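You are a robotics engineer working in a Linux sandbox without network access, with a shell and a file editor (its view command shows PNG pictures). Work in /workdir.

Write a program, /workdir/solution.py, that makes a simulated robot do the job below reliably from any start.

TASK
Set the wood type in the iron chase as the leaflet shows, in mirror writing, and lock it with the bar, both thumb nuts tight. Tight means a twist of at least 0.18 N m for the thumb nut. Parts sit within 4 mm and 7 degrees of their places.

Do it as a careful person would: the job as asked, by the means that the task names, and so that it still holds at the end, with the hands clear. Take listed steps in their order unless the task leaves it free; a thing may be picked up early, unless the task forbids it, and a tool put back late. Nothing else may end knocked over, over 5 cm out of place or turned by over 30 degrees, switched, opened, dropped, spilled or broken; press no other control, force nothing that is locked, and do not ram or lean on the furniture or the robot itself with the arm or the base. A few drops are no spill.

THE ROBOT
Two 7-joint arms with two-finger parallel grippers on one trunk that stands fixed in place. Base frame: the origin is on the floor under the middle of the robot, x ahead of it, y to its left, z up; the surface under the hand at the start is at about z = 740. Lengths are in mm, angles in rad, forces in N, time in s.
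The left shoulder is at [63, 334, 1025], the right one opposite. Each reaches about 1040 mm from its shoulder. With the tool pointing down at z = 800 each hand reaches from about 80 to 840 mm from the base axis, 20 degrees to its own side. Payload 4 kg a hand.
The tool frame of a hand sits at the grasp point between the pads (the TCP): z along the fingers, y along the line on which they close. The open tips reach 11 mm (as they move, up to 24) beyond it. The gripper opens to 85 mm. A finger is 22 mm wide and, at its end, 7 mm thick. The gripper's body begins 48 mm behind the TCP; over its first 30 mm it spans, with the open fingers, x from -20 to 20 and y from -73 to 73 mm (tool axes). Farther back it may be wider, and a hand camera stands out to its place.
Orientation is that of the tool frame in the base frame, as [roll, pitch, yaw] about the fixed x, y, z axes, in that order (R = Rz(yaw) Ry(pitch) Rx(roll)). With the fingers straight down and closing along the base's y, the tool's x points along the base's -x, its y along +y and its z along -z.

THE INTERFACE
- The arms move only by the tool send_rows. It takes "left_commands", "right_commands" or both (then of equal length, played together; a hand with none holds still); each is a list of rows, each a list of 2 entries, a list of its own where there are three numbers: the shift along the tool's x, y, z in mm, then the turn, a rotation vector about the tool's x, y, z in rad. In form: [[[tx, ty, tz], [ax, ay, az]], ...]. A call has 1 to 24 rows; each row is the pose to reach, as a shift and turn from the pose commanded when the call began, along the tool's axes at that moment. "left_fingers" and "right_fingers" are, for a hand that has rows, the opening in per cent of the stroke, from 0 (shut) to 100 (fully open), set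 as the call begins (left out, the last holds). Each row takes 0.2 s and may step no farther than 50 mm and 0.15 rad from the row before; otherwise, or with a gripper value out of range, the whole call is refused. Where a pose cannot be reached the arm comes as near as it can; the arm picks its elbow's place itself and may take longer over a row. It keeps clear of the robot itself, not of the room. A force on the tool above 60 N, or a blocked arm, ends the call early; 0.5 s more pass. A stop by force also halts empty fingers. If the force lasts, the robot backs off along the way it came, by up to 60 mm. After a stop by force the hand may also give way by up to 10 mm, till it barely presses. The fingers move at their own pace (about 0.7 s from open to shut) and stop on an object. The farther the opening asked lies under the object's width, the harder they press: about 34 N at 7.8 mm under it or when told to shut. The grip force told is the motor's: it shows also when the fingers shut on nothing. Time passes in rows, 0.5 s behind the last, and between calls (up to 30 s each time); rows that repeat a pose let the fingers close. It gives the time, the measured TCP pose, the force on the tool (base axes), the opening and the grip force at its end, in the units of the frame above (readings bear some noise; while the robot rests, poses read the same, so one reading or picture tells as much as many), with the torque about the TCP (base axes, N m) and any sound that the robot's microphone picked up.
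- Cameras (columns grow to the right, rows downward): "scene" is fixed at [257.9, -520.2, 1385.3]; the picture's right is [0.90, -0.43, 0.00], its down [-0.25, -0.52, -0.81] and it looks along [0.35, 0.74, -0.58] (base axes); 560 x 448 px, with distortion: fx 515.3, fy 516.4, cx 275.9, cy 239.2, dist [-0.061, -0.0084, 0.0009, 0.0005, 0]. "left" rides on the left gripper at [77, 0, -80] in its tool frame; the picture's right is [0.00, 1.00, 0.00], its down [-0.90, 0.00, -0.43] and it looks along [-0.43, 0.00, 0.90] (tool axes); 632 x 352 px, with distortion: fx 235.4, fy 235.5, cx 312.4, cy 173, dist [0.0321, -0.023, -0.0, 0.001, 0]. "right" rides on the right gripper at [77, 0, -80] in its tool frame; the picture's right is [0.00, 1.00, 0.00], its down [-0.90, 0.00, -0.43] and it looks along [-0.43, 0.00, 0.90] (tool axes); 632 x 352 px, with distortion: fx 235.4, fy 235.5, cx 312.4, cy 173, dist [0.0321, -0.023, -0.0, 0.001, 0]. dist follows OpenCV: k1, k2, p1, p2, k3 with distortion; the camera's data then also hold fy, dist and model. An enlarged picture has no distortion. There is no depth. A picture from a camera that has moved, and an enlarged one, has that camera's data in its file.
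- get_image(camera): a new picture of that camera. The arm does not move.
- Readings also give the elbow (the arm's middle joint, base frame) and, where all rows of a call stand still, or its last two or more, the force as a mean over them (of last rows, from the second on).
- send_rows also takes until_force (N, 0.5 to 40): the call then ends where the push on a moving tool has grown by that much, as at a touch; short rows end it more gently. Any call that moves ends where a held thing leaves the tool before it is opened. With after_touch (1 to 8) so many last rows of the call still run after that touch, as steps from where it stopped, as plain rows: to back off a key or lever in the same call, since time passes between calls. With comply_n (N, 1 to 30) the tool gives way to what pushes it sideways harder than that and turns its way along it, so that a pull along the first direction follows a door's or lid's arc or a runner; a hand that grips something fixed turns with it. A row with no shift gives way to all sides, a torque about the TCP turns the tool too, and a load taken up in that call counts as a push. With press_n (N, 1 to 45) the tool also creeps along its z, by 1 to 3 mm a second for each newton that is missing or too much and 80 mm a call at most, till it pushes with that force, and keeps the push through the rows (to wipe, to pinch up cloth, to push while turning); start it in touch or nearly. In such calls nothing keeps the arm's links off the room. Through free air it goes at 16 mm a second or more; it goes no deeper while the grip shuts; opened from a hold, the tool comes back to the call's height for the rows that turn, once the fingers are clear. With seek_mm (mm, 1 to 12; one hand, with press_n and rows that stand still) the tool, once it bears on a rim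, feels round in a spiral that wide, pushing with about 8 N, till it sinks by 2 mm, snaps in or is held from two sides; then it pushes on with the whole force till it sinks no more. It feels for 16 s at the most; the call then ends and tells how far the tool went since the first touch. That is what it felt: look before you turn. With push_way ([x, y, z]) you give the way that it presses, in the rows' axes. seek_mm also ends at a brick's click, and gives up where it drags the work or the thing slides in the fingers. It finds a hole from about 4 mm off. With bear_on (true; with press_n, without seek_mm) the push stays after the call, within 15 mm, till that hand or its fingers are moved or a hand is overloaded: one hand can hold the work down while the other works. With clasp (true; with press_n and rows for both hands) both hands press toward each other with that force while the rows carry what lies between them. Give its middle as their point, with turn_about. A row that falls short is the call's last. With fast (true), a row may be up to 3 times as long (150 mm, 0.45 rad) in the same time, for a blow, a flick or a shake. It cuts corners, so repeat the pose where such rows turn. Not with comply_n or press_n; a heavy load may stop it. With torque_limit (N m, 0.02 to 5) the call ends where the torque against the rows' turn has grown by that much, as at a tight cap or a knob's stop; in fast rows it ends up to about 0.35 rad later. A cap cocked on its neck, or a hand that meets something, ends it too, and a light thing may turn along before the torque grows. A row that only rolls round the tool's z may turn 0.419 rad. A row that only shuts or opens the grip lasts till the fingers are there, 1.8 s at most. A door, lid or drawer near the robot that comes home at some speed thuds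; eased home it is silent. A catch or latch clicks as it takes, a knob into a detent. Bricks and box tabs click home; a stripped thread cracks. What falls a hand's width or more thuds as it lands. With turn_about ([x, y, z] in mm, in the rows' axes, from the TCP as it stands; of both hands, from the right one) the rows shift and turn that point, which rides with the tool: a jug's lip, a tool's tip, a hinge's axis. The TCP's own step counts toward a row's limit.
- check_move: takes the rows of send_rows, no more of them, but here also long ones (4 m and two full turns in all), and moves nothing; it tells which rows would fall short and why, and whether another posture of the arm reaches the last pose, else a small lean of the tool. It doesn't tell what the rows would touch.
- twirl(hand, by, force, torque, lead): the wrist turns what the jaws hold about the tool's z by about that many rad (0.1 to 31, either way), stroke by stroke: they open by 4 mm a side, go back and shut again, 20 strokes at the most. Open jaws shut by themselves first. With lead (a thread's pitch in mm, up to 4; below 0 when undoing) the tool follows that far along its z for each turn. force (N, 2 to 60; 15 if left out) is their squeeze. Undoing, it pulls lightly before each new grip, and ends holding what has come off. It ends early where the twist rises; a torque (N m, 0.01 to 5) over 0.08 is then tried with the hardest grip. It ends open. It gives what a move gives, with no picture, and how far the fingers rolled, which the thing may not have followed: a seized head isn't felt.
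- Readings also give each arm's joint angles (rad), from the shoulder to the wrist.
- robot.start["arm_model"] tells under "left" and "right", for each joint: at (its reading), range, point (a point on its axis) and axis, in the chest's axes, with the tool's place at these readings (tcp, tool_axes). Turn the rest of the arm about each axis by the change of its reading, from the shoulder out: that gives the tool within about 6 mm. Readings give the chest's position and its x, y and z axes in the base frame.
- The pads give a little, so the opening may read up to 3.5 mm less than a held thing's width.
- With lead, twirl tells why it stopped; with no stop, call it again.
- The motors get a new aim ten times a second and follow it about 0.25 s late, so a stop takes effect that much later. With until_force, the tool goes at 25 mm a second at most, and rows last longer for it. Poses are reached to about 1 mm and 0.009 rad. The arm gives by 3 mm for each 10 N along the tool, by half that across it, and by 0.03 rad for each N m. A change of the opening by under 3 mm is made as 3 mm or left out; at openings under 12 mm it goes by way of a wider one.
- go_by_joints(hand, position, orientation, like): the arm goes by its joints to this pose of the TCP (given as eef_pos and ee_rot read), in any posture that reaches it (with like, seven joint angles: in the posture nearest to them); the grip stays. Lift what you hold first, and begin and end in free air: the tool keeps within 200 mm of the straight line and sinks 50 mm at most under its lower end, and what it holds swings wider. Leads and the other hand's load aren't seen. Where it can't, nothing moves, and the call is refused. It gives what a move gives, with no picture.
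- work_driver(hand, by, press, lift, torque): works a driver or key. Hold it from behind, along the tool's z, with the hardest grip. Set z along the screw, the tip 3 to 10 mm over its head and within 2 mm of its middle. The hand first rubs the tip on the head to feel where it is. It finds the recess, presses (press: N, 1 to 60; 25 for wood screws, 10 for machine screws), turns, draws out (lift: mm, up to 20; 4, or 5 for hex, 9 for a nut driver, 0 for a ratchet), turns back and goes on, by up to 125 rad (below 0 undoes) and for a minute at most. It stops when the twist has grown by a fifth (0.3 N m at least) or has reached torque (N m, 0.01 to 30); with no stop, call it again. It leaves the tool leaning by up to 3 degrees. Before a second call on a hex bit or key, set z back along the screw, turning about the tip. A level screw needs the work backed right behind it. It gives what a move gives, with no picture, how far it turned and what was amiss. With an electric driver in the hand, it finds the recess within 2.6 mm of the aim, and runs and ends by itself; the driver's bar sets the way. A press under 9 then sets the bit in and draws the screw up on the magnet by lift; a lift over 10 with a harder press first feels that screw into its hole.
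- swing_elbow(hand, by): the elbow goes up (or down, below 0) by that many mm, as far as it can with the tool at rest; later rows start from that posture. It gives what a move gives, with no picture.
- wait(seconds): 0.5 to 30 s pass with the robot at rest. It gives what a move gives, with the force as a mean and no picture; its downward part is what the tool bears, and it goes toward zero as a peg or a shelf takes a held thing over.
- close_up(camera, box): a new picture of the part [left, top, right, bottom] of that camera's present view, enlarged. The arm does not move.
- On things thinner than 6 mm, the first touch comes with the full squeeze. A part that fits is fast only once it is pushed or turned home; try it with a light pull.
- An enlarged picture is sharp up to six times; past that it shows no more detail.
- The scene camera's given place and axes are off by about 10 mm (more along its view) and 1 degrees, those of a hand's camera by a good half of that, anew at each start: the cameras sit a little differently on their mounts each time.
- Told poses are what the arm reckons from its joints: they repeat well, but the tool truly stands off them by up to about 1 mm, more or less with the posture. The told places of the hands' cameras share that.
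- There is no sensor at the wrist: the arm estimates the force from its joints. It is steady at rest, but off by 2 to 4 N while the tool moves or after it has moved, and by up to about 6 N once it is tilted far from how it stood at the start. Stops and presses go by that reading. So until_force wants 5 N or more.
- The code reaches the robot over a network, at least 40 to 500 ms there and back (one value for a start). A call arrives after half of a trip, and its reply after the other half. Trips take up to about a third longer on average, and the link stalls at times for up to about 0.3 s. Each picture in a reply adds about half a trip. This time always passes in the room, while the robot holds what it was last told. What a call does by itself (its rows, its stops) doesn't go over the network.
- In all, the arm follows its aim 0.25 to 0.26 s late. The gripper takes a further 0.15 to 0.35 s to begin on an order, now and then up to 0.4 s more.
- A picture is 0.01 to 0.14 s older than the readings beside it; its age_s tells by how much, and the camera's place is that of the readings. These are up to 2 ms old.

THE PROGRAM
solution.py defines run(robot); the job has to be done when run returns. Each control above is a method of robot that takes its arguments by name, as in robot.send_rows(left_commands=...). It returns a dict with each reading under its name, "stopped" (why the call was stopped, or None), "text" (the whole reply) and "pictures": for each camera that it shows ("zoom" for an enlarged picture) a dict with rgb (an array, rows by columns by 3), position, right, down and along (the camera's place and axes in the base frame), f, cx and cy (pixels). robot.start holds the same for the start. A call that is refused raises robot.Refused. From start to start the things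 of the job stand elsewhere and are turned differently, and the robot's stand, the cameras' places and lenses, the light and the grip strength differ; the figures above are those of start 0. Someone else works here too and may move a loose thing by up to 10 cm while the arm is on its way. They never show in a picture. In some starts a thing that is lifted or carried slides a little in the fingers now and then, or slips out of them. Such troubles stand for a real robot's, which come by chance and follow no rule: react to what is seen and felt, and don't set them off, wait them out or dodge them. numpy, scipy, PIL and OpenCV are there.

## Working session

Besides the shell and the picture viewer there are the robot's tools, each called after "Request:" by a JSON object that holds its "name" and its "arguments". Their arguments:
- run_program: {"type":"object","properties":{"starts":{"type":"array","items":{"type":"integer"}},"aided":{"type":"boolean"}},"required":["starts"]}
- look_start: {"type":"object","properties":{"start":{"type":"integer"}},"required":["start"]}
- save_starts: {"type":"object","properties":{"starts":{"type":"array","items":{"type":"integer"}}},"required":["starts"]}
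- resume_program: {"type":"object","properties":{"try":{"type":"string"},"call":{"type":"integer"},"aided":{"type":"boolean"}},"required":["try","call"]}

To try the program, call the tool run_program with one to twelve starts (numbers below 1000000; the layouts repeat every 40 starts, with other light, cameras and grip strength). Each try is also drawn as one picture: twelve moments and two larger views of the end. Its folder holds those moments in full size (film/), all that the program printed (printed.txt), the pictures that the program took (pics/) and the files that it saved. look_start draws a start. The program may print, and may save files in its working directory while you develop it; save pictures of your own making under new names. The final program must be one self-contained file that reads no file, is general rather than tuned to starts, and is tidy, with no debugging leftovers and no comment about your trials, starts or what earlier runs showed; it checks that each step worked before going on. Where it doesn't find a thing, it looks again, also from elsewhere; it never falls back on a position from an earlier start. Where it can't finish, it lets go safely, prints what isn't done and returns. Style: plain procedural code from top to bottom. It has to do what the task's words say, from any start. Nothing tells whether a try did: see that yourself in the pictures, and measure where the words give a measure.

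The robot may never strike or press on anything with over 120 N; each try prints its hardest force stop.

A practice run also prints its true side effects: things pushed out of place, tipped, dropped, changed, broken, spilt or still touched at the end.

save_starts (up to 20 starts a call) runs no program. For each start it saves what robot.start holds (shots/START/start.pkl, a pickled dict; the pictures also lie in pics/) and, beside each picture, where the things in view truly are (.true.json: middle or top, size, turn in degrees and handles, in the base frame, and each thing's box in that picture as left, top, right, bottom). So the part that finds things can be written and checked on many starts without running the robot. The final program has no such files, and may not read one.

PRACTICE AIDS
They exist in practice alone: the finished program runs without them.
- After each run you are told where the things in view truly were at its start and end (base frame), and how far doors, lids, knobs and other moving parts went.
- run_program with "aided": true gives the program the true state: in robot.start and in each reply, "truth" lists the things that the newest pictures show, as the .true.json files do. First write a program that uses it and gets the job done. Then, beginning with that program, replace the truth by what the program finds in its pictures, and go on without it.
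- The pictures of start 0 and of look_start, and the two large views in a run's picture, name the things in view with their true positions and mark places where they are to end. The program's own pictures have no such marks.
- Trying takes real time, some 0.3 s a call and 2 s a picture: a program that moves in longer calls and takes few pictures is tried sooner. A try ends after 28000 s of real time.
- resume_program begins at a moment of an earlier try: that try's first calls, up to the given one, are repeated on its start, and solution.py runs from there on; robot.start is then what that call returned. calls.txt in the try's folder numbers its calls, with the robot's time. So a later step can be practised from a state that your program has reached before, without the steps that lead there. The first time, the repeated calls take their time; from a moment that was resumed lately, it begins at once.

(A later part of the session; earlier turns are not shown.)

```bash
cd /workdir; cat dev/p7.py
```

```text
# ---------------------------------------------------------------- recognising the parts

def tilted(angles):
    """Turns that tip the z axis by each of these angles, in directions all round."""
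    return [turn(direction(way) * angle * DEG) for angle in angles
            for way in np.linspace(0, 2 * np.pi, int(max(1, 20 * np.sin(angle * DEG))), endpoint=False)]


def yawed(attitudes, span, step):
    return [turn(Z * yaw * DEG) @ attitude for attitude in attitudes for yaw in np.arange(0, span, step)]


QUARTER = np.pi / 2
FACE_UP = [np.eye(4), turn(X * QUARTER), turn(-X * QUARTER), turn(Y * QUARTER), turn(-Y * QUARTER), turn(X * np.pi)]
CUBE_TURNS = [turn(Z * QUARTER * k) for k in range(4)]
ATTITUDES = {"block": [tilt @ flat for tilt in tilted([0, 18, 33])
                       for flat in yawed(FACE_UP[:1], 180, 10) + yawed(FACE_UP[1:2], 90, 10)],
             "nut": tilted([0, 15, 32, 50, 68, 90, 110, 160, 180])}
PERCH_HEIGHTS = np.array([0, PLATE[2] + 1, BLOCK_HEIGHT + RELIEF - SLOT_DEPTH])      # above the chase's top
BAR_ROLLS = [0, 25, -25, 65, -65, 95, -95, 115, -115, 180]


def glyph_pattern(name):
    """A block's face as it is drawn by flatten, two pixels to the mm; the raised part is dark."""
    canvas = np.full((52 * 4, 44 * 4), 255, np.uint8)
    cv2.fillPoly(canvas, [np.int32((np.array(outline) + (11, 13)) * 8) for outline in GLYPHS[name]], 0)
    return cv2.GaussianBlur(cv2.resize(canvas, (44, 52), interpolation=cv2.INTER_AREA).astype(np.float32), (0, 0), 0.8)


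PATTERNS = {name: glyph_pattern(name)[2:-2, 2:-2] for name in GLYPHS}


def resting(name, attitude, point, height):
    """The pose of a part that stands on a surface of this height."""
    return shift([point[0], point[1], height - apply(attitude, corners(SOLIDS[name]))[:, 2].min()]) @ attitude


def floor_heights(cell, point, reach):
    """The heights of the surfaces within reach of a point."""
    heights = set()
    for x, y in product(np.linspace(-reach, reach, 5), repeat=2):
        board, chase = [abs(apply(inverse(pose), point + [x, y, 0])) for pose in (cell.board, cell.chase)]
        in_slot = chase[0] < SLOT_LENGTH / 2 and abs(chase[1] - SLOT_Y) < SLOT_WIDTH / 2
        heights.add(cell.chase[2, 3] - SLOT_DEPTH * in_slot if max(chase[:2]) < CHASE[0] / 2
                    else TABLE + BOARD[2] * all(board[:2] < BOARD[:2] / 2))
    return sorted(heights)


def edge_maps(view, point, half):
    """How strongly the view shows an edge near each mm round a point, for eight ways across the edge."""
    flat = np.log(flatten(view, shift(point), (half, half), 1) + 25)
    slope_x, slope_y = [np.nan_to_num(cv2.Sobel(flat, -1, i, 1 - i) / 4) for i in (1, 0)]
    strengths = np.array([np.linalg.norm(slope_x * np.cos(a) + slope_y * np.sin(a), axis=2)
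                          for a in np.arange(8) * np.pi / 8], np.float32)
    strengths = np.clip(strengths - np.roll(strengths, 4, axis=0), 0, None)
    return np.array([cv2.GaussianBlur(layer / (layer + 0.15), (0, 0), 0.8) for layer in strengths])


def search(name, views, point, poses, window):
    """Slide each pose over the edges in the views. Gives the best few at their best places."""
    half = window + int(np.linalg.norm(corners(SOLIDS[name]), axis=1).max() * 1.3) + 15
    windows = [sliding_window_view(edge_maps(view, point, half), (2 * window + 1,) * 2, axis=(1, 2)) for view in views]
    results = []
    for pose in poses:
        total, count = 0, 0
        for view, cut in zip(views, windows):
            edges, eye = visible_edges(name, view, inverse(view.camera) @ pose)[0], view.camera[:3, 3]
            rays = apply(pose, [edges[:, :3], edges[:, :3] + edges[:, 3:6]]) - eye
            start, end = (eye - point + rays * (point[2] - eye[2]) / rays[..., 2:])[..., :2]
            ways = np.round(heading((end - start).T) / np.pi * 8 + 4).astype(int) % 8
            x, y = np.clip(np.round(start).astype(int) + half - window, 0, 2 * (half - window)).T
            total, count = total + cut[ways, y, x].sum(axis=0), count + len(x)
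        _, score, _, place = cv2.minMaxLoc(total / count)
        results.append((score, shift(np.r_[np.array(place) - window, 0]) @ pose))
    return [pose for _, pose in sorted(results, key=lambda result: -result[0])[:5]]


def best_fit(name, views, poses):
    fits = [fit_pose(name, views, pose, [6, 6, 3, 8, 8, 8], [3, 2.2, 1.5, 1.2]) for pose in poses]
    return Record(name=name, **dict(zip(("pose", "match"), max(fits, key=lambda fit: fit[1]))))


def facing(view, pose):
    """How squarely the view looks at the top of a pose."""
    return unit(view.camera[:3, 3] - pose[:3, 3]) @ pose[:3, 2]


def read_face(views, pose):
    """The glyph that the top of a block in this pose is most like: (likeness, name, its offset on the face)."""
    view = max(views, key=lambda view: facing(view, pose))
    face = flatten(view, pose @ shift(Z * (BLOCK_HEIGHT / 2 + RELIEF * 0.7)), (12.25, 14.25), 0.5)
    if facing(view, pose) < 0.45 or not np.isfinite(face).all():
        return 0.0, "block", np.zeros(3)
    shade = np.log(face[..., :2] + 15).sum(axis=2)
    red, green = face[24:34, 20:30, :2].mean(axis=(0, 1))
    readings = []
    for name in set(GLYPHS) - {"green leaf" if red > 1.2 * green else "red leaf"}:
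        _, likeness, _, corner = cv2.minMaxLoc(cv2.matchTemplate(shade, PATTERNS[name], cv2.TM_CCOEFF_NORMED))
        readings.append((likeness * min(1, shade.std() / 0.2), name, np.r_[np.array(corner) / 2 - 2.5, 0]))
    return max(readings, key=lambda reading: reading[0])


def read_block(views, block):
    """Look for a glyph on every face of a block. Gives the named block, or None."""
    poses = [block.pose @ face @ quarter for face in FACE_UP for quarter in CUBE_TURNS]
    readings = sorted(((read_face(views, pose), pose) for pose in poses), key=lambda reading: -reading[0][0])
    named = [best_fit(name, views, [pose @ shift(offset)]) for (likeness, name, offset), pose in readings[:3]
             if likeness > 0.5]
    for part in named:
        likeness, name, _ = read_face(views, part.pose)
        part.likeness = likeness * (name == part.name)
    return max((part for part in named if part.likeness > 0.7), key=lambda part: part.likeness, default=None)


def oddness(cell, views):
    """A map of how much each spot differs from the bare table, board or chase."""
    grid = np.dstack(np.meshgrid(*[np.arange(-half, half + 1, MAP_SCALE) for half in MAP_HALF], [0])) + MAP_MIDDLE
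    board, chase = [abs(apply(inverse(pose), grid))[..., :2] for pose in (cell.board, cell.chase)]
    on_table = (gaps(grid[:, :, None] + Z * (TABLE + 4), cell.fixtures[1:]) > 5.5) & (grid[..., 0] > NEAREST)
    on_table &= apply(inverse(cell.board), grid)[..., 1] > -BOARD[1] / 2 - np.where(board[..., 0] < BOARD[0] / 2, 0, 110)
    on_board = (board < BOARD[:2] / 2 - 5).all(axis=2) & (chase.max(axis=2) > CHASE[0] / 2 + 9)
    on_chase = chase.max(axis=2) < CHASE[0] / 2 - 6
    in_slots = (chase[..., 0] < SLOT_LENGTH / 2 + 4) & (abs(chase[..., 1] - SLOT_Y) < SLOT_WIDTH / 2 + 4)
    depth, width, slant = LEAFLET_SIZE
    leaflet = apply(cell.leaflet @ turn(Y * LEAFLET_LEAN), list(product([0], (-width, 8), (0, slant))))
    layers = []
    for view in views:
        low, high = [map_layers([without(view, [leaflet])], z)[0] for z in (TABLE + 10, cell.chase[2, 3] + 3)]
        layer = np.full(on_table.shape, np.nan)
        table = on_table & np.isfinite(low).all(axis=2)
        if table.any():
            nearest = distance_transform_edt(~table, return_indices=True)[1]
            wood = np.uint8(np.log1p(low[tuple(nearest)] / 25) * 100)
            layer[table] = np.linalg.norm(np.float32(wood) - cv2.medianBlur(wood, 33), axis=2)[table] / 100
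        for surface, cue in ((on_board, -1.3 * blueness(low)), (on_chase, -1.3 * blueness(high)),
                             (on_chase & ~in_slots, 0.4 * np.log(high[..., 2] + 25))):
            seen = surface & np.isfinite(cue)
            if seen.any():
                layer[seen] = np.fmax(layer[seen], cue[seen] - np.median(cue[seen]))
        layers.append(np.clip(layer - 0.05, 0, 0.35))
    return blend(layers)


def smoothed(odd, kernel):
    """Weighted means over a map with holes."""
    weight = cv2.filter2D(np.float32(np.isfinite(odd)), -1, kernel, borderType=cv2.BORDER_CONSTANT)
    return cv2.filter2D(np.nan_to_num(odd), -1, kernel, borderType=cv2.BORDER_CONSTANT) / np.maximum(weight, 0.7 * kernel.sum())


def erase(odd, points, margin):
    outline = cv2.convexHull(np.int32(np.round((points[:, :2] - MAP_CORNER) / MAP_SCALE)))
    cv2.fillConvexPoly(odd, outline, 0)
    cv2.polylines(odd, [outline], True, 0, int(2 * margin / MAP_SCALE))


def oddest(odd, length, yaws):
    """The place and way where a stripe of this length lies on the oddest ground: (how odd, pose)."""
    reach = int(length / 2 / MAP_SCALE) + 9
    grid = np.dstack(np.meshgrid(*[np.arange(-reach, reach + 1) * MAP_SCALE] * 2))
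    options = []
    for yaw in yaws:
        x, y = abs(grid @ turn(Z * yaw)[:2, :2]).transpose(2, 0, 1)
        kernel = np.exp(-(np.maximum(x - length / 2, 0) ** 2 + y ** 2) / (2 * 7.5 ** 2))
        _, score, _, pixel = cv2.minMaxLoc(smoothed(odd, np.float32(kernel)))
        options.append((score, flat_pose(map_point(pixel, TABLE + 15), yaw)))
    return max(options, key=lambda option: option[0])


def right_way_up(views, nut):
    """A nut's head looks the same from both sides; where its bore opens tells which is up."""
    flipped = nut.pose @ shift(Z * (NUT_HEIGHT - HEAD_HEIGHT)) @ turn(X * np.pi)
    this, other = [fit_pose("bore", views, pose, [1, 1, 1, 0, 0, 0], [1.5, 1.2])[1] for pose in (nut.pose, flipped)]
    LOG("bore", this, other)
    return best_fit("nut", views, [flipped]) if other > this + 0.2 else nut


def identify(views, point, heights, known):
    """The block or nut that close views seem to show near a point, on a surface of one of these heights."""
    bare = [without(view, shapes(known)) for view in views]
    block, nut = [best_fit(name, views, search(name, bare, point, [resting(name, attitude, point, height)
                  for attitude in ATTITUDES[name] for height in heights], 22)) for name in ("block", "nut")]
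    named = read_block(views, block)
    part = named if named and named.match > nut.match else max(block, nut, key=lambda fit: fit.match)
    return right_way_up(views, part) if part is nut else part


def name_block(cell, views, block):
    """Look at the sides of a block that shows no glyph. If none is seen, its z is set to the likeliest face."""
    sides = [block.pose @ face for face in FACE_UP if abs((block.pose @ face)[2, 2]) < 0.7]
    for side in sides:
        views = views + look(cell, "left", side[:3, 3], unit(side[:3, 2] * [1, 1, 0]) * 160 + Z * 160, 3.6)
        named = read_block(views, block)
        if named:
            return named
    hidden = min(sides, key=lambda side: max(facing(view, side) for view in views))
    if max(facing(view, hidden) for view in views) > 0.5:
        hidden = min((block.pose @ face for face in FACE_UP), key=lambda face: face[2, 2])
    long_axis = block.pose[:3, 1]
    block.pose = max((hidden @ quarter for quarter in CUBE_TURNS), key=lambda pose: pose[:3, 1] @ long_axis)
    return block


def close_views(cell, point, zoom, distance=200):
    toward = heading(SHOULDER["left"] - point)
    ways = [direction(toward - 70 * DEG) * 0.6 + Z * 0.88, Z, direction(toward + 70 * DEG) * 0.6 + Z * 0.88]
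    return [view for way in ways for view in look(cell, "left", point, way * distance, zoom)]


def note(cell, part):
    """Add a part to those known, in place of an older sighting. Tells whether it is news."""
    if any(np.linalg.norm(known.pose[:3, 3] - part.pose[:3, 3]) < 9 and known.name == part.name for known in cell.parts):
        return False
    if part.name not in ("nut", "block"):
        cell.parts = [known for known in cell.parts if known.name != part.name]
    if part.name == "nut":       # round as it is, its y axis is taken level
        axis = part.pose[:3, 2]
        part.pose = flat_pose(part.pose[:3, 3], heading(axis)) @ turn(Y * np.arctan2(np.hypot(*axis[:2]), axis[2]))
    part.in_place = False
    cell.parts.append(part)
    return True


def on_stud(cell, pose):
    """Whether a nut in this pose stands upright on a stud, over the bar."""
    off = np.linalg.norm((apply(cell.chase, STUDS) - pose[:3, 3])[:, :2], axis=1).min()
    return is_set(cell, "bar") and off < 7 and pose[2, 2] > np.cos(10 * DEG)


def inspect(cell, point, perched=False):
    """Look closely for a loose block or nut near a point and note it. A perched one lies on or among set parts."""
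    heights = cell.chase[2, 3] + PERCH_HEIGHTS if perched else floor_heights(cell, point, 30)
    point = np.r_[point[:2], (heights if perched else floor_heights(cell, point, 15))[-1] + 10]
    views = close_views(cell, point, 3)
    part = identify(views, point, heights, [] if perched else cell.parts) if len(views) > 1 else None
    if part is None or part.match < (0.56 if perched else 0.43) or on_stud(cell, part.pose):
        return False
    return note(cell, name_block(cell, views, part) if part.name == "block" else part)


def fit_bar(cell, views, point, along):
    """The bar as close views show it near a point, lying about this way."""
    heights = floor_heights(cell, point, 80)
    if cell.chase[2, 3] in heights and any(part.in_place for part in cell.parts):
        heights.append(cell.chase[2, 3] + PERCH_HEIGHTS[-1])
    attitudes = [turn(Z * (along + yaw * DEG)) @ turn(Y * pitch * DEG) @ turn(X * roll * DEG)
                 for yaw, pitch, roll in product(range(-9, 10, 3), range(-16, 17, 4), BAR_ROLLS)]
    poses = [resting("bar", attitude, point, height) for height in heights for attitude in attitudes]
    first = best_fit("bar", views, search("bar", views, point, poses, 25)).pose
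    slid = [first @ shift(X * way) for way in range(-60, 61, 3)]
    return best_fit("bar", views, [first] + search("bar", views, first[:3, 3], slid, 4))


def inspect_bar(cell, pose):
    """Look closely for the bar near a pose, again if it lies off the middle of the views, and note it."""
    for _ in range(3):
        point = np.r_[pose[:2, 3], TABLE + 18]
        views = close_views(cell, point, 1.8, 250)
        if len(views) < 2:
            return False
        bar = fit_bar(cell, views, point, heading(pose[:3, 0]))
        LOG("inspect_bar", point, bar.pose[:3, 3], bar.match)
        pose = bar.pose
        if bar.match < 0.18 or np.linalg.norm(pose[:2, 3] - point[:2]) < 15:
            break
    return bar.match > 0.32 and note(cell, bar)


def count(cell, names):
    return sum(part.name in names for part in cell.parts)


def small_parts_known(cell):
    return count(cell, ["block", *GLYPHS]) >= len(GLYPHS) and count(cell, ["nut"]) >= len(STUDS)


def survey(cell, views):
    """Inspect what stands out in the overview and is not yet known, until all parts are."""
    odd = oddness(cell, views)
    for _ in range(4):
        for shape in shapes(cell.parts):
            erase(odd, shape, 9)
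        score, stripe = oddest(odd, 150, np.arange(0, 180, 3) * DEG)
        if count(cell, ["bar"]) or score < 0.1 or inspect_bar(cell, stripe):
            break
        erase(odd, corners([(stripe, PLATE)]), 5)
    odd = oddness(cell, views)
    for _ in range(30):
        for shape in shapes(cell.parts):
            erase(odd, shape, 9)
        score, spot = oddest(odd, 0, [0])
        if score < 0.11 or small_parts_known(cell):
            break
        if not inspect(cell, spot[:3, 3]):
            erase(odd, corners([(spot, (12, 12, 12))]), 9)
    for y, x in product((0, -40, 40), (55, 18, -18, -55)):
        if any(part.in_place for part in cell.parts) and not small_parts_known(cell):
            inspect(cell, apply(cell.chase, [x, y, 0]), perched=True)
```

```bash
cd /workdir; cat dev/p9.py
```

```text
# ---------------------------------------------------------------- picking up and putting down

TOUCH = 8                        # N


def forget(cell, part):
    cell.parts = [known for known in cell.parts if known is not part]


def still_there(views, part):
    return fit_pose(part.name, views, part.pose, [1.5, 1.5, 1, 0, 0, 1], [3, 2])[1] > 0.3


def loose(cell, name):
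    return [part for part in cell.parts if part.name == name and not part.in_place]


def find(cell, name):
    """The loose part of this name, or else a block that has yet to show its glyph. Looks again if there is none."""
    for offset in LOOKOUT_SHIFTS + [None]:
        found = loose(cell, name) or name in GLYPHS and loose(cell, "block")
        if found:
            return found[-1]
        if offset is not None:
            views = overview(cell, offset)
            cell.parts = [part for part in cell.parts if part.in_place or still_there(views, part)]
            survey(cell, views)
    raise Unfinished(f"a part cannot be found: {name}")


def holds(cell, job):
    return max(1.2, job.width - 4.5) < opening(cell, job.hand) < job.width + 4.5


def back_off(cell, hand):
    """Draw the open fingers out along their length."""
    move(cell, hand, cell.aim[hand] @ shift(-Z * 25), 12)


def let_go(cell, job):
    set_fingers(cell, job.hand, job.width + 2 * PLAY)
    back_off(cell, job.hand)


def grip(cell, part, job):
    """Look at a part once more and close the fingers on it. Tells whether it is between them."""
    hand, tool = job.hand, job.source @ job.grasp @ job.skew
    use_hand(cell, hand)
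    stopped = travel(cell, hand, shift(Z * 15) @ tool @ shift(-Z * 25), **fingers(hand, job.width + 2 * PLAY))
    forget(cell, part)
    view = take_view(cell, hand, part.pose[:3, 3], 1.2 if part.name == "bar" else 2.5)
    pose, match = fit_pose(part.name, [view], job.source, [3, 3, 0.5, 0.5, 0.5, 2], [3, 2.2, 1.5, 1.2])
    LOG("pick", part.name, hand, pose[:3, 3] - job.source[:3, 3], match=match, view=(view, part.name, pose))
    if stopped or match < 0.3:
        return False
    job.source, tool = pose, pose @ job.grasp @ job.skew
    move(cell, hand, tool @ shift(-Z * 25), 15)
    if move(cell, hand, tool, 3, until_force=TOUCH):
        LOG("pick touched", cell.reading[hand + "_wrist_force"], tool_pose(cell, hand)[:3, 3] - tool[:3, 3])
        back_off(cell, hand)
        return False
    set_fingers(cell, hand, 0)
    if not holds(cell, job):
        LOG("pick missed", opening(cell, hand))
        let_go(cell, job)
        return False
    return True


def pick(cell, part, job):
    """Grip a part and lift it. Tells whether it is in the hand."""
    if not grip(cell, part, job):
        return False
    if move_by(cell, job.hand, Z * 10, 2.5, until_force=2 * TOUCH):
        let_go(cell, job)
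        return False
    move_by(cell, job.hand, Z * 30, 10)
    return holds(cell, job)


def carry(cell, job, pose):
    """Bring the held part to a pose. Tells whether it got there in the hand."""
    load = corners(solids(job.name, inverse(job.grasp)))
    for _ in range(2):
        stopped = travel(cell, job.hand, pose @ job.grasp, load)
        if not stopped or not holds(cell, job):
            return holds(cell, job)
    return False


def touch_down(cell, hand):
    """Lower what is held just where it is."""
    move_by(cell, hand, Z * (TABLE - cell.aim[hand][2, 3]), 4, until_force=TOUCH)


def see_grip(cell, job):
    """Measure how the part sits in the fingers and correct the grasp. Gives the view, or None."""
    point = (tool_pose(cell, job.hand) @ inverse(job.grasp))[:3, 3]
    view = take_view(cell, job.hand, point, 1.2 if job.name == "bar" else 1.7)

    def fit(x, z, pitch):
        start = view.tool @ shift([x, 0, 20 + z]) @ turn(Y * pitch * DEG) @ shift(-Z * 20) @ inverse(job.grasp)
        return fit_pose(job.name, [view], start, [4, 0.6, 1.5, 0.6, 6, 0.6], [3, 2, 1.4, 1], view.tool)

    pose, match = fit(0, 0, 0)
    if match < 0.6:
        slipped = max((fit(*slip) for slip in product((-5, 0, 5), (-4, 0, 4, 8), (-14, 0, 14))), key=lambda one: one[1])
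        if slipped[1] > match + 0.15:
            pose, match = slipped
    LOG("grip", job.name, apply(inverse(view.tool), pose[:3, 3]) - inverse(job.grasp)[:3, 3], rotation_vector(inverse(view.tool) @ pose @ job.grasp) / DEG, match=match, view=(view, job.name, pose))
    if match < 0.3:
        return None
    job.grasp = inverse(pose) @ view.tool
    return without(view, [corners(solids(job.name, pose))])


def see_chase(cell, view):
    """Correct the chase's pose from a close view. Tells whether it is there."""
    view = without(view, shapes([part for part in cell.parts if part.name != "bar"]))
    view = without(view, [corners([solid]) for part in cell.parts if part.name == "bar"
                          for solid in solids("bar", part.pose)])
    chase, match = fit_pose("chase", [view], cell.chase, [2, 2, 0, 0, 0, 0.5], [3.5, 2.2, 1.4, 1])
    pushed = fit_pose("chase", [view], cell.chase, [8, 8, 0, 0, 0, 3], [10, 6, 3.5, 2.2, 1.4, 1])
    if pushed[1] > match + 0.15:
        chase, match = pushed
    LOG("chase", apply(inverse(cell.chase), chase[:3, 3]), wrap(heading(chase[:3, 0]) - heading(cell.chase[:3, 0])) / DEG, match=match, view=(view, "chase", chase))
    if match > 0.3:
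        furnish(cell, cell.board, cell.leaflet, chase)
    return match > 0.3


def put_down(cell, job, pose):
    """Put the held part on a free spot and see how it lies."""
    hand, stopped = job.hand, OUT_OF_REACH
    if carry(cell, job, shift(Z * 35) @ pose):
        see_grip(cell, job)
        stopped = (move(cell, hand, shift(Z * 8) @ pose @ job.grasp, 5, until_force=TOUCH)
                   or move(cell, hand, pose @ job.grasp, 1.5, until_force=TOUCH - 2))
    if stopped == OUT_OF_REACH and holds(cell, job):
        touch_down(cell, hand)
        pose = cell.aim[hand] @ inverse(job.grasp)
    let_go(cell, job)
    if job.name == "bar":
        inspect_bar(cell, pose)
    else:
        inspect(cell, pose[:3, 3])


def put_aside(cell, job):
    """Put the held part back where it came from, or on a free spot if that was on the chase."""
    pose = job.source
    if pose[2, 3] > cell.chase[2, 3]:
        spots = free_spots(cell, Record(name=job.name))
        if spots:
            pose = resting(job.name, turn(Z * heading(job.target[:3, 0])), spots[0], spots[0][2])
    put_down(cell, job, pose)


# ---------------------------------------------------------------- setting parts on the chase

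def lower(cell, job, pose):
    """Lower the held part to a pose till it meets something. Tells how far above the pose it stays."""
    tool = pose @ job.grasp
    move(cell, job.hand, shift(Z * (cell.aim[job.hand][2, 3] - tool[2, 3] - 2)) @ tool, 3)
    stopped = move(cell, job.hand, tool, 1.5, until_force=TOUCH)
    LOG("lower", tool_pose(cell, job.hand)[:3, 3] - tool[:3, 3], cell.reading[job.hand + "_wrist_force"], stopped)
    return tool_pose(cell, job.hand)[2, 3] - tool[2, 3]


def beside(cell, pose, offset):
    """A pose shifted along the chase's axes."""
    return shift(cell.chase[:3, :3] @ offset) @ pose


def seat_block(cell, job, goal):
    """Lower a block into its slot, short of its neighbour, and slide it home."""
    for across in (0, 0.7, -0.7, 1.4, -1.4):
        if lower(cell, job, beside(cell, goal, [-3.5, across, 0.6])) < 4:
            stopped = move_by(cell, job.hand, cell.chase[:3, 0] * 5.5, 0.8, until_force=TOUCH - 1)
            LOG("slide", apply(inverse(goal), (tool_pose(cell, job.hand) @ inverse(job.grasp))[:3, 3]), cell.reading[job.hand + "_wrist_force"], stopped)
            return holds(cell, job)
        move_by(cell, job.hand, Z * 6, 3)
        if not holds(cell, job):
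            break
    return False


def seat_bar(cell, job, goal):
    """Lower the bar over the studs and into the slots."""
    for x, y in ((0, 0), (-1, 0), (1, 0), (0, 1.2), (0, -1.2)):
        if lower(cell, job, beside(cell, goal, [x, y, -1])) < 5.5:
            return holds(cell, job)
        move(cell, job.hand, shift(Z * 15) @ goal @ job.grasp, 3)
        if not holds(cell, job):
            break
    return False


def seat_nut(cell, job, goal):
    """Set a nut on its stud and turn it till a light pull shows that the thread has taken."""
    hand = job.hand
    for x, y in ((0, 0), (1.2, 0), (-1.2, 0), (0, 1.2), (0, -1.2)):
        lower(cell, job, beside(cell, goal, [x, y, -2.5]))
        tool = tool_pose(cell, hand)
        screw(cell, hand, tool @ inverse(job.grasp), shift(-Z) @ tool, 90 * DEG)
        pressed = tool_pose(cell, hand)
        move_by(cell, hand, Z * (pressed[2, 3] - cell.aim[hand][2, 3] + 4), 1, until_force=TOUCH)
        risen = tool_pose(cell, hand)[2, 3] - pressed[2, 3]
        LOG("start", risen, opening(cell, hand), cell.reading[hand + "_wrist_force"])
        if not holds(cell, job):
            break
        if risen < 1.8:
            move(cell, hand, pressed, 2)
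            return True
        move(cell, hand, shift(Z * 8) @ goal @ job.grasp)
    return False


def sits_right(view, name, goal):
    """Whether a view shows a part of this name in its place."""
    goal = max(alike(name, goal), key=lambda pose: pose[0, 0])
    pose, match = fit_pose(name, [view], goal, [3, 3, 2, 3, 3, 3], [3, 2, 1.4, 1])
    error = inverse(goal) @ pose
    LOG("sits", name, error[:3, 3], rotation_vector(error) / DEG, match=match, view=(view, name, pose))
    if match < 0.3 or np.linalg.norm(error[:3, 3]) > 3 or np.linalg.norm(rotation_vector(error)) > 5 * DEG:
        return False
    return name not in GLYPHS or read_face([view], pose)[1] == name


def install(cell, job, place):
    """Put the held part in its place on the chase and check it. Tells whether it sits there."""
    name, hand, target = job.name, job.hand, inverse(cell.chase) @ job.target
    if not carry(cell, job, shift(Z * {"nut": 14, "bar": 26}.get(name, 28)) @ job.target):
        if holds(cell, job):
            put_aside(cell, job)
        return False
    view = see_grip(cell, job)
    if view is None or not see_chase(cell, view):
        put_aside(cell, job)
        if view is not None:
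            learn_bench(cell)
        return False
    seated = {"nut": seat_nut, "bar": seat_bar}.get(name, seat_block)(cell, job, cell.chase @ target)
    if not seated and holds(cell, job) and not move_by(cell, hand, Z * 30, 2, until_force=TOUCH):
        put_aside(cell, job)
        return False
    let_go(cell, job)
    goal = cell.chase @ place
    move_by(cell, hand, Z * 20, 10, **fingers(hand, 60))
    if not sits_right(take_view(cell, hand, goal[:3, 3], 1.2 if name == "bar" else 2), name, goal):
        views = close_views(cell, goal[:3, 3], 1.5 if name == "bar" else 3)
        if not any(sits_right(view, name, goal) for view in views):
            return False
    cell.parts.append(Record(name=name, pose=goal, in_place=True))
    return True


def clear_round(cell, part, pose, reach):
    """Move another loose part from within reach of a part in this pose to a free spot. Tells whether it tried."""
    boxes = solids(part.name, pose)
    others = [(gaps(corners(solids(other.name, other.pose)), boxes), other) for other in cell.parts
              if other is not part and not other.in_place]
    for gap, other in sorted(others, key=lambda entry: entry[0]):
        job = gap < reach and (plan(cell, other, None) or plan(cell, other, None, ASKEW))
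        if job:
            LOG("clear", other.name, gap)
            if pick(cell, other, job):
                put_down(cell, job, job.target)
            return True
    return False


def set_part(cell, name, place):
    """Bring a part to its place in the chase's frame, by way of free spots where one move won't do it."""
    cell.tried = []
    for _ in range(16):
        part = find(cell, name)
        goal = cell.chase @ place if part.name == name else None
        if goal is not None and clear_round(cell, part, goal, 6):
            continue
        job = plan(cell, part, goal) or plan(cell, part, goal, ASKEW)
        LOG("plan", name, part.name, part.pose[:3, 3], job and (job.hand, job.final, round(float(job.cost), 1), float(job.width), round(np.arccos(-(job.target @ job.grasp)[2, 2]) / DEG)))
        if job is None:
            if not clear_round(cell, part, part.pose, 45):
                forget(cell, part)
        elif not pick(cell, part, job):
            cell.tried.append(job.source @ job.grasp)
        elif not job.final:
            cell.tried.append(job.target)
            put_down(cell, job, job.target)
        elif install(cell, job, place) or name == "nut" and see_nut(cell, place):
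            return
        else:
            cell.tried.append(job.target @ job.grasp)
    raise Unfinished(f"a part would not go to its place: {name}")


# ---------------------------------------------------------------- the thumb nuts

THREAD_PITCH = 1.0
TIGHT, TWIST_LIMIT = 0.21, 0.5   # N m; the task asks for 0.18
FULL_STROKE = 150 * DEG


def room_to_turn(cell, hand, nut, tool, most):
    """How much of a clockwise turn about a nut the tool has room for, with the fingers open."""
    points, boxes, room = gripper_points(2 * NUT_RADIUS, PLAY), obstacles(cell), 0.0
    for angle in np.linspace(0, most, 16)[1:]:
        pose = about(nut, angle) @ tool
        if strain(hand, pose) == np.inf or gaps(apply(pose, points), boxes) < 0.5:
            break
        room = angle
    return room


def circle_nut(cell, hand, nut, tool, most, lead=0.0, **options):
    """Turn the tool from a pose about a nut's axis. Gives the pose on that path where it ended, and the angle."""
    def turned(angle):
        return shift(-Z * lead * angle / (2 * np.pi)) @ about(nut, angle) @ tool

    room = room_to_turn(cell, hand, nut, tool, most)
    follow(cell, hand, [turned(angle) for angle in np.linspace(0, room, int(abs(room) / 0.13) + 2)[1:]], **options)
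    angle = -rotation_vector(cell.aim[hand] @ inverse(tool))[2]
    return turned(angle), angle


def screw(cell, hand, nut, tool, most):
    return circle_nut(cell, hand, nut, tool, most, THREAD_PITCH, torque_limit=TWIST_LIMIT)


def bears_twist(cell, hand, nut, tool):
    """Try a nut with the wrist alone, which measures the twist well. The pads may slip, so three holds are tried."""
    for angle in (0, 15, 30):
        move(cell, hand, about(nut, angle * DEG) @ tool)
        stopped = command(cell, "twirl", hand=hand, by=0.35, lead=THREAD_PITCH, torque=TIGHT)["stopped"]
        LOG("twirl", angle, stopped and stopped[:60], [l for l in cell.reading["text"].split("\n") if "rolled" in l])
        cell.aim[hand] = tool_pose(cell, hand)
        if stopped:
            break
    move(cell, hand, tool)
    return "torque asked" in str(stopped)


def turns_left(cell, nut):
    return (nut[2, 3] - NUT_HEIGHT / 2 - cell.chase[2, 3] - PLATE[2]) / THREAD_PITCH


def run_down(cell, job):
    """Turn a gripped nut down stroke by stroke and let it go. Tells whether it bore the twist twice running."""
    hand, nut, tool = job.hand, job.source, cell.aim[job.hand]
    left, firm = max(0, turns_left(cell, nut)), 0
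    while firm < 2 and left > -1.8:
        set_fingers(cell, hand, 0)
        if not holds(cell, job):
            break
        tool, angle = screw(cell, hand, nut, tool, 20 * DEG if firm else FULL_STROKE)
        LOG("stroke", angle / DEG, left, cell.reading[hand + "_wrist_force"], cell.reading[hand + "_eef_pos"], opening(cell, hand), cell.reading[hand + "_finger_force"], bool(cell.reading["stopped"]))
        left -= max(angle, 30 * DEG) / (2 * np.pi)
        may_be_down = left < 0.8 or cell.reading["stopped"]
        set_fingers(cell, hand, job.width + 2 * PLAY)
        tool, _ = circle_nut(cell, hand, nut, tool, -20 * DEG if firm else -FULL_STROKE)
        if may_be_down:
            firm = (firm + 1) * bears_twist(cell, hand, nut, tool)
    let_go(cell, job)
    return firm == 2


def see_nut(cell, place):
    """Look at a stud from three sides and note the nut on it. Gives the nut, or None."""
    top = cell.chase @ place
    cell.parts = [part for part in cell.parts if np.linalg.norm(part.pose[:3, 3] - top[:3, 3]) > 15]
    views = close_views(cell, top[:3, 3], 3)
    if len(views) < 2:
        return None
    poses = search("nut", views, top[:3, 3], [shift(-Z * depth) @ top for depth in range(7)], 10)
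    nut = right_way_up(views, best_fit("nut", views, poses))
    LOG("see_nut", nut.pose[:3, 3] - top[:3, 3], np.arccos(nut.pose[2, 2]) / DEG, match=nut.match)
    if nut.match < 0.45 or not on_stud(cell, nut.pose):
        return None
    nut.pose, nut.in_place = shift(nut.pose[:3, 3]), True
    cell.parts.append(nut)
    return nut


def turning_job(cell, nut):
    """The hand and grasp that can turn a nut all the way down its stud, or None."""
    poses, down = alike("nut", nut.pose), shift(-Z * THREAD_PITCH * (turns_left(cell, nut.pose) + 1))
    costs = np.array([grasp_costs(cell, nut, pose) + grasp_costs(cell, nut, down @ pose, STROKE_TURN) for pose in poses])
    return cheapest(nut, list(product(poses, SQUARELY)), costs, poses, costs, True)


def tighten(cell, place):
    """Tighten the nut on a stud and see that it has come down on the bar."""
    twisted = False
    for _ in range(7):
        for view in look(cell, "left", cell.chase[:3, 3], Z * 200, 1.6):
            see_chase(cell, view)
        nut = see_nut(cell, place)
        if nut is None:
            learn_bench(cell)
            if see_nut(cell, place) is None:
                set_part(cell, "nut", place)
                twisted = False
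        elif twisted and turns_left(cell, nut.pose) < 1.8:
            return
        else:
            job = turning_job(cell, nut)
            LOG("turning", job and (job.hand, round(float(job.cost), 1), round(np.arccos(-(job.target @ job.grasp)[2, 2]) / DEG)))
            twisted = job and grip(cell, nut, job) and run_down(cell, job)
    raise Unfinished("a thumb nut would not tighten")


# ---------------------------------------------------------------- the job

BAR_PLACE = flat_pose([STUDS[0, 0], 0, PLATE[2] / 2], QUARTER)
NUT_PLACES = [shift(stud + Z * (NUT_HEIGHT / 2 - 1)) for stud in STUDS]      # on the tips of the studs


def block_place(name):
    """Where a block belongs: in its line, with no gap from the closed end on."""
    y, names = next((y, names) for y, names in LINES.items() if name in names)
    x = SLOT_LENGTH / 2 - sum(WIDTH[other] for other in names[:names.index(name)]) - WIDTH[name] / 2
    return shift([x, y, BLOCK_HEIGHT / 2 - SLOT_DEPTH])


def proofread(cell):
    """Look the set blocks over. Gives the names of those that no view shows in their places."""
    doubtful = list(GLYPHS)
    outward = heading(cell.chase[:3, 3] - SHOULDER["left"])
    for offset in [Z * 200] + [direction(outward + angle * DEG) * 70 + Z * 200 for angle in (180, 90, -90)]:
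        for view in look(cell, "left", cell.chase[:3, 3], offset, 1.6):
            see_chase(cell, view)
            doubtful = [name for name in doubtful if not sits_right(view, name, cell.chase @ block_place(name))]
        if not doubtful:
            break
    return doubtful


def set_type(cell):
    """Fill both lines. From a block that is not right on, its line is set anew."""
    for _ in range(3):
        for names in LINES.values():
            for name in names:
                if not is_set(cell, name):
                    set_part(cell, name, block_place(name))
        if not proofread(cell):
            return
        learn_bench(cell)
        wrong = proofread(cell)
        cell.parts = [part for part in cell.parts if part.name not in wrong]
        for names, part in product(LINES.values(), cell.parts):
            if part.name in names and set(names[:names.index(part.name)]) & set(wrong):
                part.in_place = False
    raise Unfinished("the type does not stay in its place")


def lock(cell):
    if not is_set(cell, "bar"):
        set_part(cell, "bar", BAR_PLACE)
    for place in NUT_PLACES:     # a nut that has gone missing may have fallen on its stud
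        if loose(cell, "nut") or not see_nut(cell, place):
            set_part(cell, "nut", place)
    for place in NUT_PLACES:
        tighten(cell, place)
        cell.tight += 1
    wrong = proofread(cell)
    if wrong:
        raise Unfinished("after locking, these blocks do not look right: " + ", ".join(wrong))


def withdraw(cell):
    """Set down what is still in the hand and take the hand away."""
    hand = cell.hand
    if cell.reading[hand + "_finger_force"] > 5 and opening(cell, hand) > 1.2:
        touch_down(cell, hand)
        set_fingers(cell, hand, opening(cell, hand) + 2 * PLAY)
        back_off(cell, hand)
    park(cell, hand)


def new_cell(robot):
    """All that is known of the robot and the bench."""
    cell = Record(robot=robot, reading=robot.start, hand="right", hands=list(SHOULDER), parts=[], tight=0)
    cell.tried = []              # poses of the tool or the part that have not led to the goal
    cell.wall = SHOULDER["left"][1] + 150      # till the bench has been seen
    cell.aim = {hand: tool_pose(cell, hand) for hand in SHOULDER}
    cell.lens = {hand: robot.start["pictures"][hand] for hand in SHOULDER}
    cell.told_mount = {hand: inverse(cell.aim[hand]) @ camera_pose(cell.lens[hand]) for hand in SHOULDER}
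    cell.mount = dict(cell.told_mount)
    cell.fixtures = [(shift([600, 0, TABLE - 50]), (2000, 2000, 200))]
    return cell


def run(robot):
    cell = new_cell(robot)
    try:
        views = learn_bench(cell)
        if calibrate(cell, "right") is None:
            cell.hands.remove("right")
        survey(cell, views)
        LOG("survey", cell.hands, [(p.name, round(p.match, 2)) for p in cell.parts])
        set_type(cell)
        lock(cell)
        print("The type is set and locked, both thumb nuts tight.")
    except (Unfinished, robot.Refused) as trouble:
        missing = [name for name in [*WIDTH, "bar"] if not is_set(cell, name)]
        print(f"Not finished: {trouble}. Not set: {', '.join(missing) or 'none'}. Nuts tight: {cell.tight} of 2.")
    withdraw(cell)
```

```bash
cd /workdir; cat dev/log.py dev/off.py; tail -80 runs/038_start59/log.txt | cut -c1-170
```

```text
import pickle, time as _time, os as _os
np.set_printoptions(precision=2, suppress=True, linewidth=200)
_N = [0]; _CELL = [None]; _LOGF = [None]; _CALLS = [0]
_command = command
def command(cell, control, **arguments):
    _CELL[0] = cell
    try:
        r = _command(cell, control, **arguments)
    except cell.robot.Refused as e:
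        _CALLS[0] += 1
        LOG('EVENT refused', control, str(e)[:150]); raise
    _CALLS[0] += 1
    extra = [l for l in r['text'].split('\n') if 'sound' in l or 'thud' in l or 'heard' in l]
    if OUT_OF_REACH in r['text'] and control != 'swing_elbow': LOG('EVENT', [l for l in r['text'].split('\n') if OUT_OF_REACH in l][0][40:])
    if control == 'go_by_joints' and np.linalg.norm(np.array(r[arguments['hand'] + '_eef_pos']) - arguments['position']) > 3: LOG('EVENT joints off', r['text'][:200])
    if r['stopped'] and not ('until_force' in arguments or 'torque_limit' in arguments or control == 'twirl') or extra or 'left the tool' in str(r['stopped']):
        LOG('EVENT', control, r['stopped'], extra)
    return r
_take_view = take_view
def take_view(cell, *a):
    _CALLS[0] += 1
    return _take_view(cell, *a)
def _pack(v):
    ok = np.isfinite(v.image).all(axis=2)
    return dict(vars(v), image=cv2.imencode('.png', np.dstack([np.clip(np.nan_to_num(v.image) + .5, 0, 255), ok * 255]).astype(np.uint8))[1])
def LOG(*a, match=None, view=None):
    if _LOGF[0] is None: _LOGF[0] = open('log.txt', 'w')
    tag = ''
    if view is not None:
        v, name, pose = view
        pickle.dump((_pack(v), name, pose), open('v%03d.pkl' % _N[0], 'wb'))
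        tag = '#%d' % _N[0]; _N[0] += 1
    t = _CELL[0].reading['time'] if _CELL[0] else 0
    print('%.0f' % t, *[('%.2f' % x if isinstance(x, float) else x) for x in a], '' if match is None else 'm%.2f' % match, tag, file=_LOGF[0], flush=True)
def _state(cell):
    return {k: v for k, v in vars(cell).items() if k not in ('robot', 'reading')}
_note = note
def note(cell, part):
    r = _note(cell, part)
    LOG('note', part and (part.name, part.pose[:3, 3].round(1), round(np.arccos(min(1, part.pose[2, 2])) / DEG), round(part.match, 2)), r)
    return r
_identify = identify
def identify(views, point, heights, known):
    r = _identify(views, point, heights, known)
    pickle.dump((_state(_CELL[0]), [_pack(v) for v in views], point), open('id%04d.pkl' % _CALLS[0], 'wb'))
    if r is None or r.match < 0.55: LOG('identify', _CALLS[0], point, r and (r.name, r.match))
    return r
_survey = survey
def survey(cell, views):
    pickle.dump((_state(cell), [_pack(v) for v in views]), open('survey%04d.pkl' % _CALLS[0], 'wb'))
    LOG('surveying', _CALLS[0])
    return _survey(cell, views)
def _dumping(f):
    def g(cell, *a):
        pickle.dump(_state(cell), open('cell%04d.pkl' % _CALLS[0], 'wb'))
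        LOG('==', f.__name__, a[0] if a and isinstance(a[0], str) else '', 'call', _CALLS[0])
        return f(cell, *a)
    return g
set_part, tighten, learn_bench = _dumping(set_part), _dumping(tighten), _dumping(learn_bench)
def resumed(robot, path):
    cell = Record(robot=robot, reading=robot.start, **pickle.load(open(path, 'rb')))
    _CALLS[0] = int(path[-8:-4]); _CELL[0] = cell
    return cell
_command2 = command
_TRACE = open('trace.txt', 'w') if 'runs' in _os.getcwd() else None
def command(cell, control, **arguments):
    r = _command2(cell, control, **arguments)
    if _TRACE:
        h = cell.hand
        print(_CALLS[0], control, '%.1f' % r['time'], h, r[h + '_eef_pos'], r[h + '_ee_rot'], r[h + '_joint angles'], r[h + '_elbow'], r[h + '_wrist_force'], r[h + '_gripper_width'], file=_TRACE, flush=True)
    if control == 'swing_elbow' or r['left_elbow'][1] > cell.wall - 55: LOG('elbow', control, r['left_elbow'], r['left_joint angles'][2])
    return r
import pickle,sys,glob,time,warnings
sys.path.insert(0,'/workdir/dev')
for f in sorted(glob.glob('/workdir/dev/p[0-9].py')):exec(compile(open(f).read(),f,'exec'))
exec(open('/workdir/dev/dbg.py').read())
from mont import mont
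def unpack(v,w=85):
    r=Record(**{**v,'image':v['image'].astype(np.float32)});return without(r,finger_shapes(r.tool,w))
def load(path):
    d=pickle.load(open(path,'rb'))
    d['over']=[unpack(v) for p,v in d['over']];d['cal']=[unpack(v) for v in d['cal']]
    d['close']=[(t,p,[unpack(v) for v in vs]) for t,p,vs in d['close']]
    return d
SETS=sorted(glob.glob('/workdir/runs/01[56]_start*/data.pkl'))
def u8(im):return np.clip(np.nan_to_num(im),0,255).astype(np.uint8)
def overlay(view,name,pose,col=(255,0,0),im=None):
    im=u8(view.image).copy() if im is None else im
    e,px,n=visible_edges(name,view,inverse(view.camera)@pose)
    for p in px:cv2.circle(im,tuple(int(round(x*4)) for x in p),4,col,-1,cv2.LINE_AA,2)
    return im
def room(d):
    c=Record(parts=[]);B=spot_board(d['over']) if len(d['over'])==9 else shift([625,60,749])
    furnish(c,B,spot_leaflet(d['over'],B),d['chase']);return c
def tname(t):
    n=t['name'];return 'nut' if 'nut' in n else 'bar' if 'bar' in n else n[7].upper() if 'letter' in n else n[:-6]

def unpng(v):
    im=cv2.imdecode(v['image'],-1).astype(np.float32);rgb=im[...,:3].copy();rgb[im[...,3]<128]=np.nan
    return Record(**{**v,'image':rgb})
def vload(run,n):
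    v,name,pose=pickle.load(open(glob.glob('/workdir/runs/%s*/v%03d.pkl'%(run,n))[0],'rb'));return unpng(v),name,pose
def LOG(*a,**k):pass
import json,os
from PIL import Image
def cellof(run,n):
    return Record(**pickle.load(open(glob.glob('/workdir/runs/%s/cell%04d.pkl'%(run,n))[0],'rb')))
def pics(run,cell,first,last,hand='left',w=85):
    d='/workdir/runs/'+run
    calls=[int(l.split()[0]) for l in open(d+'/calls.txt') if 'close_up' in l]
    fs=sorted(glob.glob(d+'/pics/*_zoom.png'),key=lambda f:int(os.path.basename(f).split('_')[0]));assert len(fs)==len(calls),(len(fs),len(calls))
    out=[]
    for c,f in zip(calls,fs):
        if first<=c<=last:
            p=json.load(open(f[:-3]+'json'));rgb=np.array(Image.open(f).convert('RGB'))
            tool=camera_pose(p)@inverse(cell.told_mount[hand])
            v=Record(image=cv2.GaussianBlur(rgb.astype(np.float32),(0,0),.7),focus=p['f'],centre=np.array([p['cx'],p['cy']]),tool=tool,camera=tool@cell.mount[hand],call=c)
            out.append(without(v,finger_shapes(tool,w)))
    return out
635 slide [-1.52  0.28  0.28] [-3.1, 6.0, -0.6] None  
639 sits Y [ 0.39 -0.04  0.8 ] [-0.27 -0.11  0.09] m0.64 #29
639 == set_part O call 345  
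639 plan O O [541.47 -96.85 760.45] ('left', True, 3.0, 26.0, 0)  
651 pick O left [ 0.55 -0.09  0.22] m0.85 #30
663 EVENT test drop at [578.1, -24.7, 849.2]  
692 surveying 376  
705 inspect_bar [508.  58. 758.] [508.23  58.88 761.19] 0.65  
705 note ('bar', array([508.2,  58.9, 761.2]), 0, 0.65) True  
735 note ('O', array([601.3, -60.7, 759.5]), 89, 0.78) True  
735 plan O O [601.28 -60.67 759.54] ('left', True, 11.1, 26.0, 50)  
763 pick O left [-0.76 -0.66 -0.11] m0.85 #31
774 EVENT test drop at [592.4, -11.3, 849.8]  
801 surveying 419  
835 note ('block', array([653.6, -58.1, 759.5]), 89, 0.71) True  
835 plan O block [653.57 -58.09 759.51] ('left', False, 11.1, 22.0, 0)  
866 pick block left [-0.48  0.04  0.01] m0.88 #32
883 grip block [0.24 0.1  0.18] [ 0.07  1.33 -0.05] m0.37 #33
899 note ('O', array([410.6,  44.7, 750.3]), 88, 0.69) True  
899 plan O O [410.58  44.74 750.31] ('left', True, 11.1, 26.0, 50)  
934 pick O left [-0.5  -0.64 -0.02] m0.61 #34
948 elbow swing_elbow [311.1, 281.1, 1358.9] -0.14  
950 EVENT test drop at [598.9, 62.7, 850.4]  
974 surveying 496  
984 identify 502 [614.  56. 777.] ('block', 0.5436211010296239)  
1001 note ('block', array([612.2,  50.7, 775.1]), 120, 0.54) True  
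1001 plan O block [612.22  50.71 775.08] ('left', False, 14.7, 22.0, 0)  
1015 pick block left [ 1.38 -0.71  0.01] m0.41 #35
1021 pick missed 0.00  
1047 surveying 540  
1058 identify 546 [616.  56. 777.] ('block', 0.4156531238419026)  
1066 identify 552 [636.45   4.52 790.7 ] ('block', 0.39783652284931015)  
1074 identify 558 [636.51  41.52 790.7 ] ('block', 0.4374422542623437)  
1081 identify 564 [636.57  77.52 790.7 ] ('block', 0.510218654205743)  
1091 identify 570 [636.64 114.52 790.7 ] ('block', 0.5377231271469977)  
1098 identify 576 [596.45   4.59 790.7 ] ('block', 0.45188545728886925)  
1106 identify 582 [596.51  41.59 790.7 ] ('block', 0.39970656249334685)  
1116 identify 588 [596.57  77.59 790.7 ] ('block', 0.3465070990893073)  
1124 identify 594 [596.64 114.59 790.7 ] ('block', 0.40170158506901765)  
1131 identify 600 [676.45   4.45 790.7 ] ('H', 0.3304322820468942)  
1139 identify 606 [676.51  41.45 790.7 ] ('A', 0.32749138382354676)  
1148 identify 612 [676.57  77.45 790.7 ] ('block', 0.4162782838984349)  
1157 bore 0.43 0.10  
1157 identify 618 [676.64 114.45 790.7 ] ('nut', 0.39228925146295984)  
1185 surveying 638  
1195 identify 644 [614.  56. 777.] ('block', 0.41816670042437865)  
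1205 bore 0.46 0.15  
1205 identify 652 [832. 286. 750.] ('nut', 0.3272220127602333)  
1211 identify 658 [636.45   4.52 790.7 ] ('block', 0.4248675375121234)  
1219 identify 664 [636.51  41.52 790.7 ] ('block', 0.46769304058753663)  
1227 identify 670 [636.57  77.52 790.7 ] ('block', 0.43526204988998834)  
1234 identify 676 [636.64 114.52 790.7 ] ('block', 0.4916077379514625)  
1243 identify 682 [596.45   4.59 790.7 ] ('Y', 0.42181492734972)  
1251 identify 688 [596.51  41.59 790.7 ] ('block', 0.3851455262762936)  
1259 identify 694 [596.57  77.59 790.7 ] ('block', 0.3354457525553301)  
1266 identify 700 [596.64 114.59 790.7 ] ('block', 0.4367215721096405)  
1274 identify 706 [676.45   4.45 790.7 ] ('block', 0.38102131970504294)  
1282 identify 712 [676.51  41.45 790.7 ] ('block', 0.46302600204615124)  
1289 identify 718 [676.57  77.45 790.7 ] ('K', 0.4355911368890092)  
1298 identify 724 [676.64 114.45 790.7 ] ('K', 0.32527184299307693)  
1321 surveying 742  
1332 inspect_bar [508.  60. 758.] [508.28  58.99 761.63] 0.66  
1332 note ('bar', array([508.3,  59. , 761.6]), 0, 0.66) True  
1348 bore 0.81 0.34  
1348 note ('nut', array([410.5, 152.1, 748.6]), 1, 0.71) True  
1355 identify 762 [616.  56. 777.] ('block', 0.3990965593458649)  
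1367 bore 0.42 0.22  
1367 identify 771 [838. 284. 750.] ('nut', 0.31577128039586966)  
1375 identify 777 [636.45   4.52 790.7 ] ('block', 0.4226790366683973)  
1382 identify 783 [636.51  41.52 790.7 ] ('block', 0.4818977627287688)  
1390 identify 789 [636.57  77.52 790.7 ] ('block', 0.427527238711666)  
1398 identify 795 [636.64 114.52 790.7 ] ('block', 0.47829866451679165)  
1406 identify 801 [596.45   4.59 790.7 ] ('red leaf', 0.2951975077703027)  
1414 identify 807 [596.51  41.59 790.7 ] ('Y', 0.32480917097636464)  
1422 identify 813 [596.57  77.59 790.7 ] ('block', 0.27377453835147847)  
1430 identify 819 [596.64 114.59 790.7 ] ('block', 0.43766743763262905)  
1438 identify 825 [676.45   4.45 790.7 ] ('block', 0.4219960494760193)  
1446 identify 831 [676.51  41.45 790.7 ] ('A', 0.3374404561575825)  
1453 identify 837 [676.57  77.45 790.7 ] ('K', 0.42161422790078673)  
1460 identify 843 [676.64 114.45 790.7 ] ('block', 0.4481209080612676)  
```

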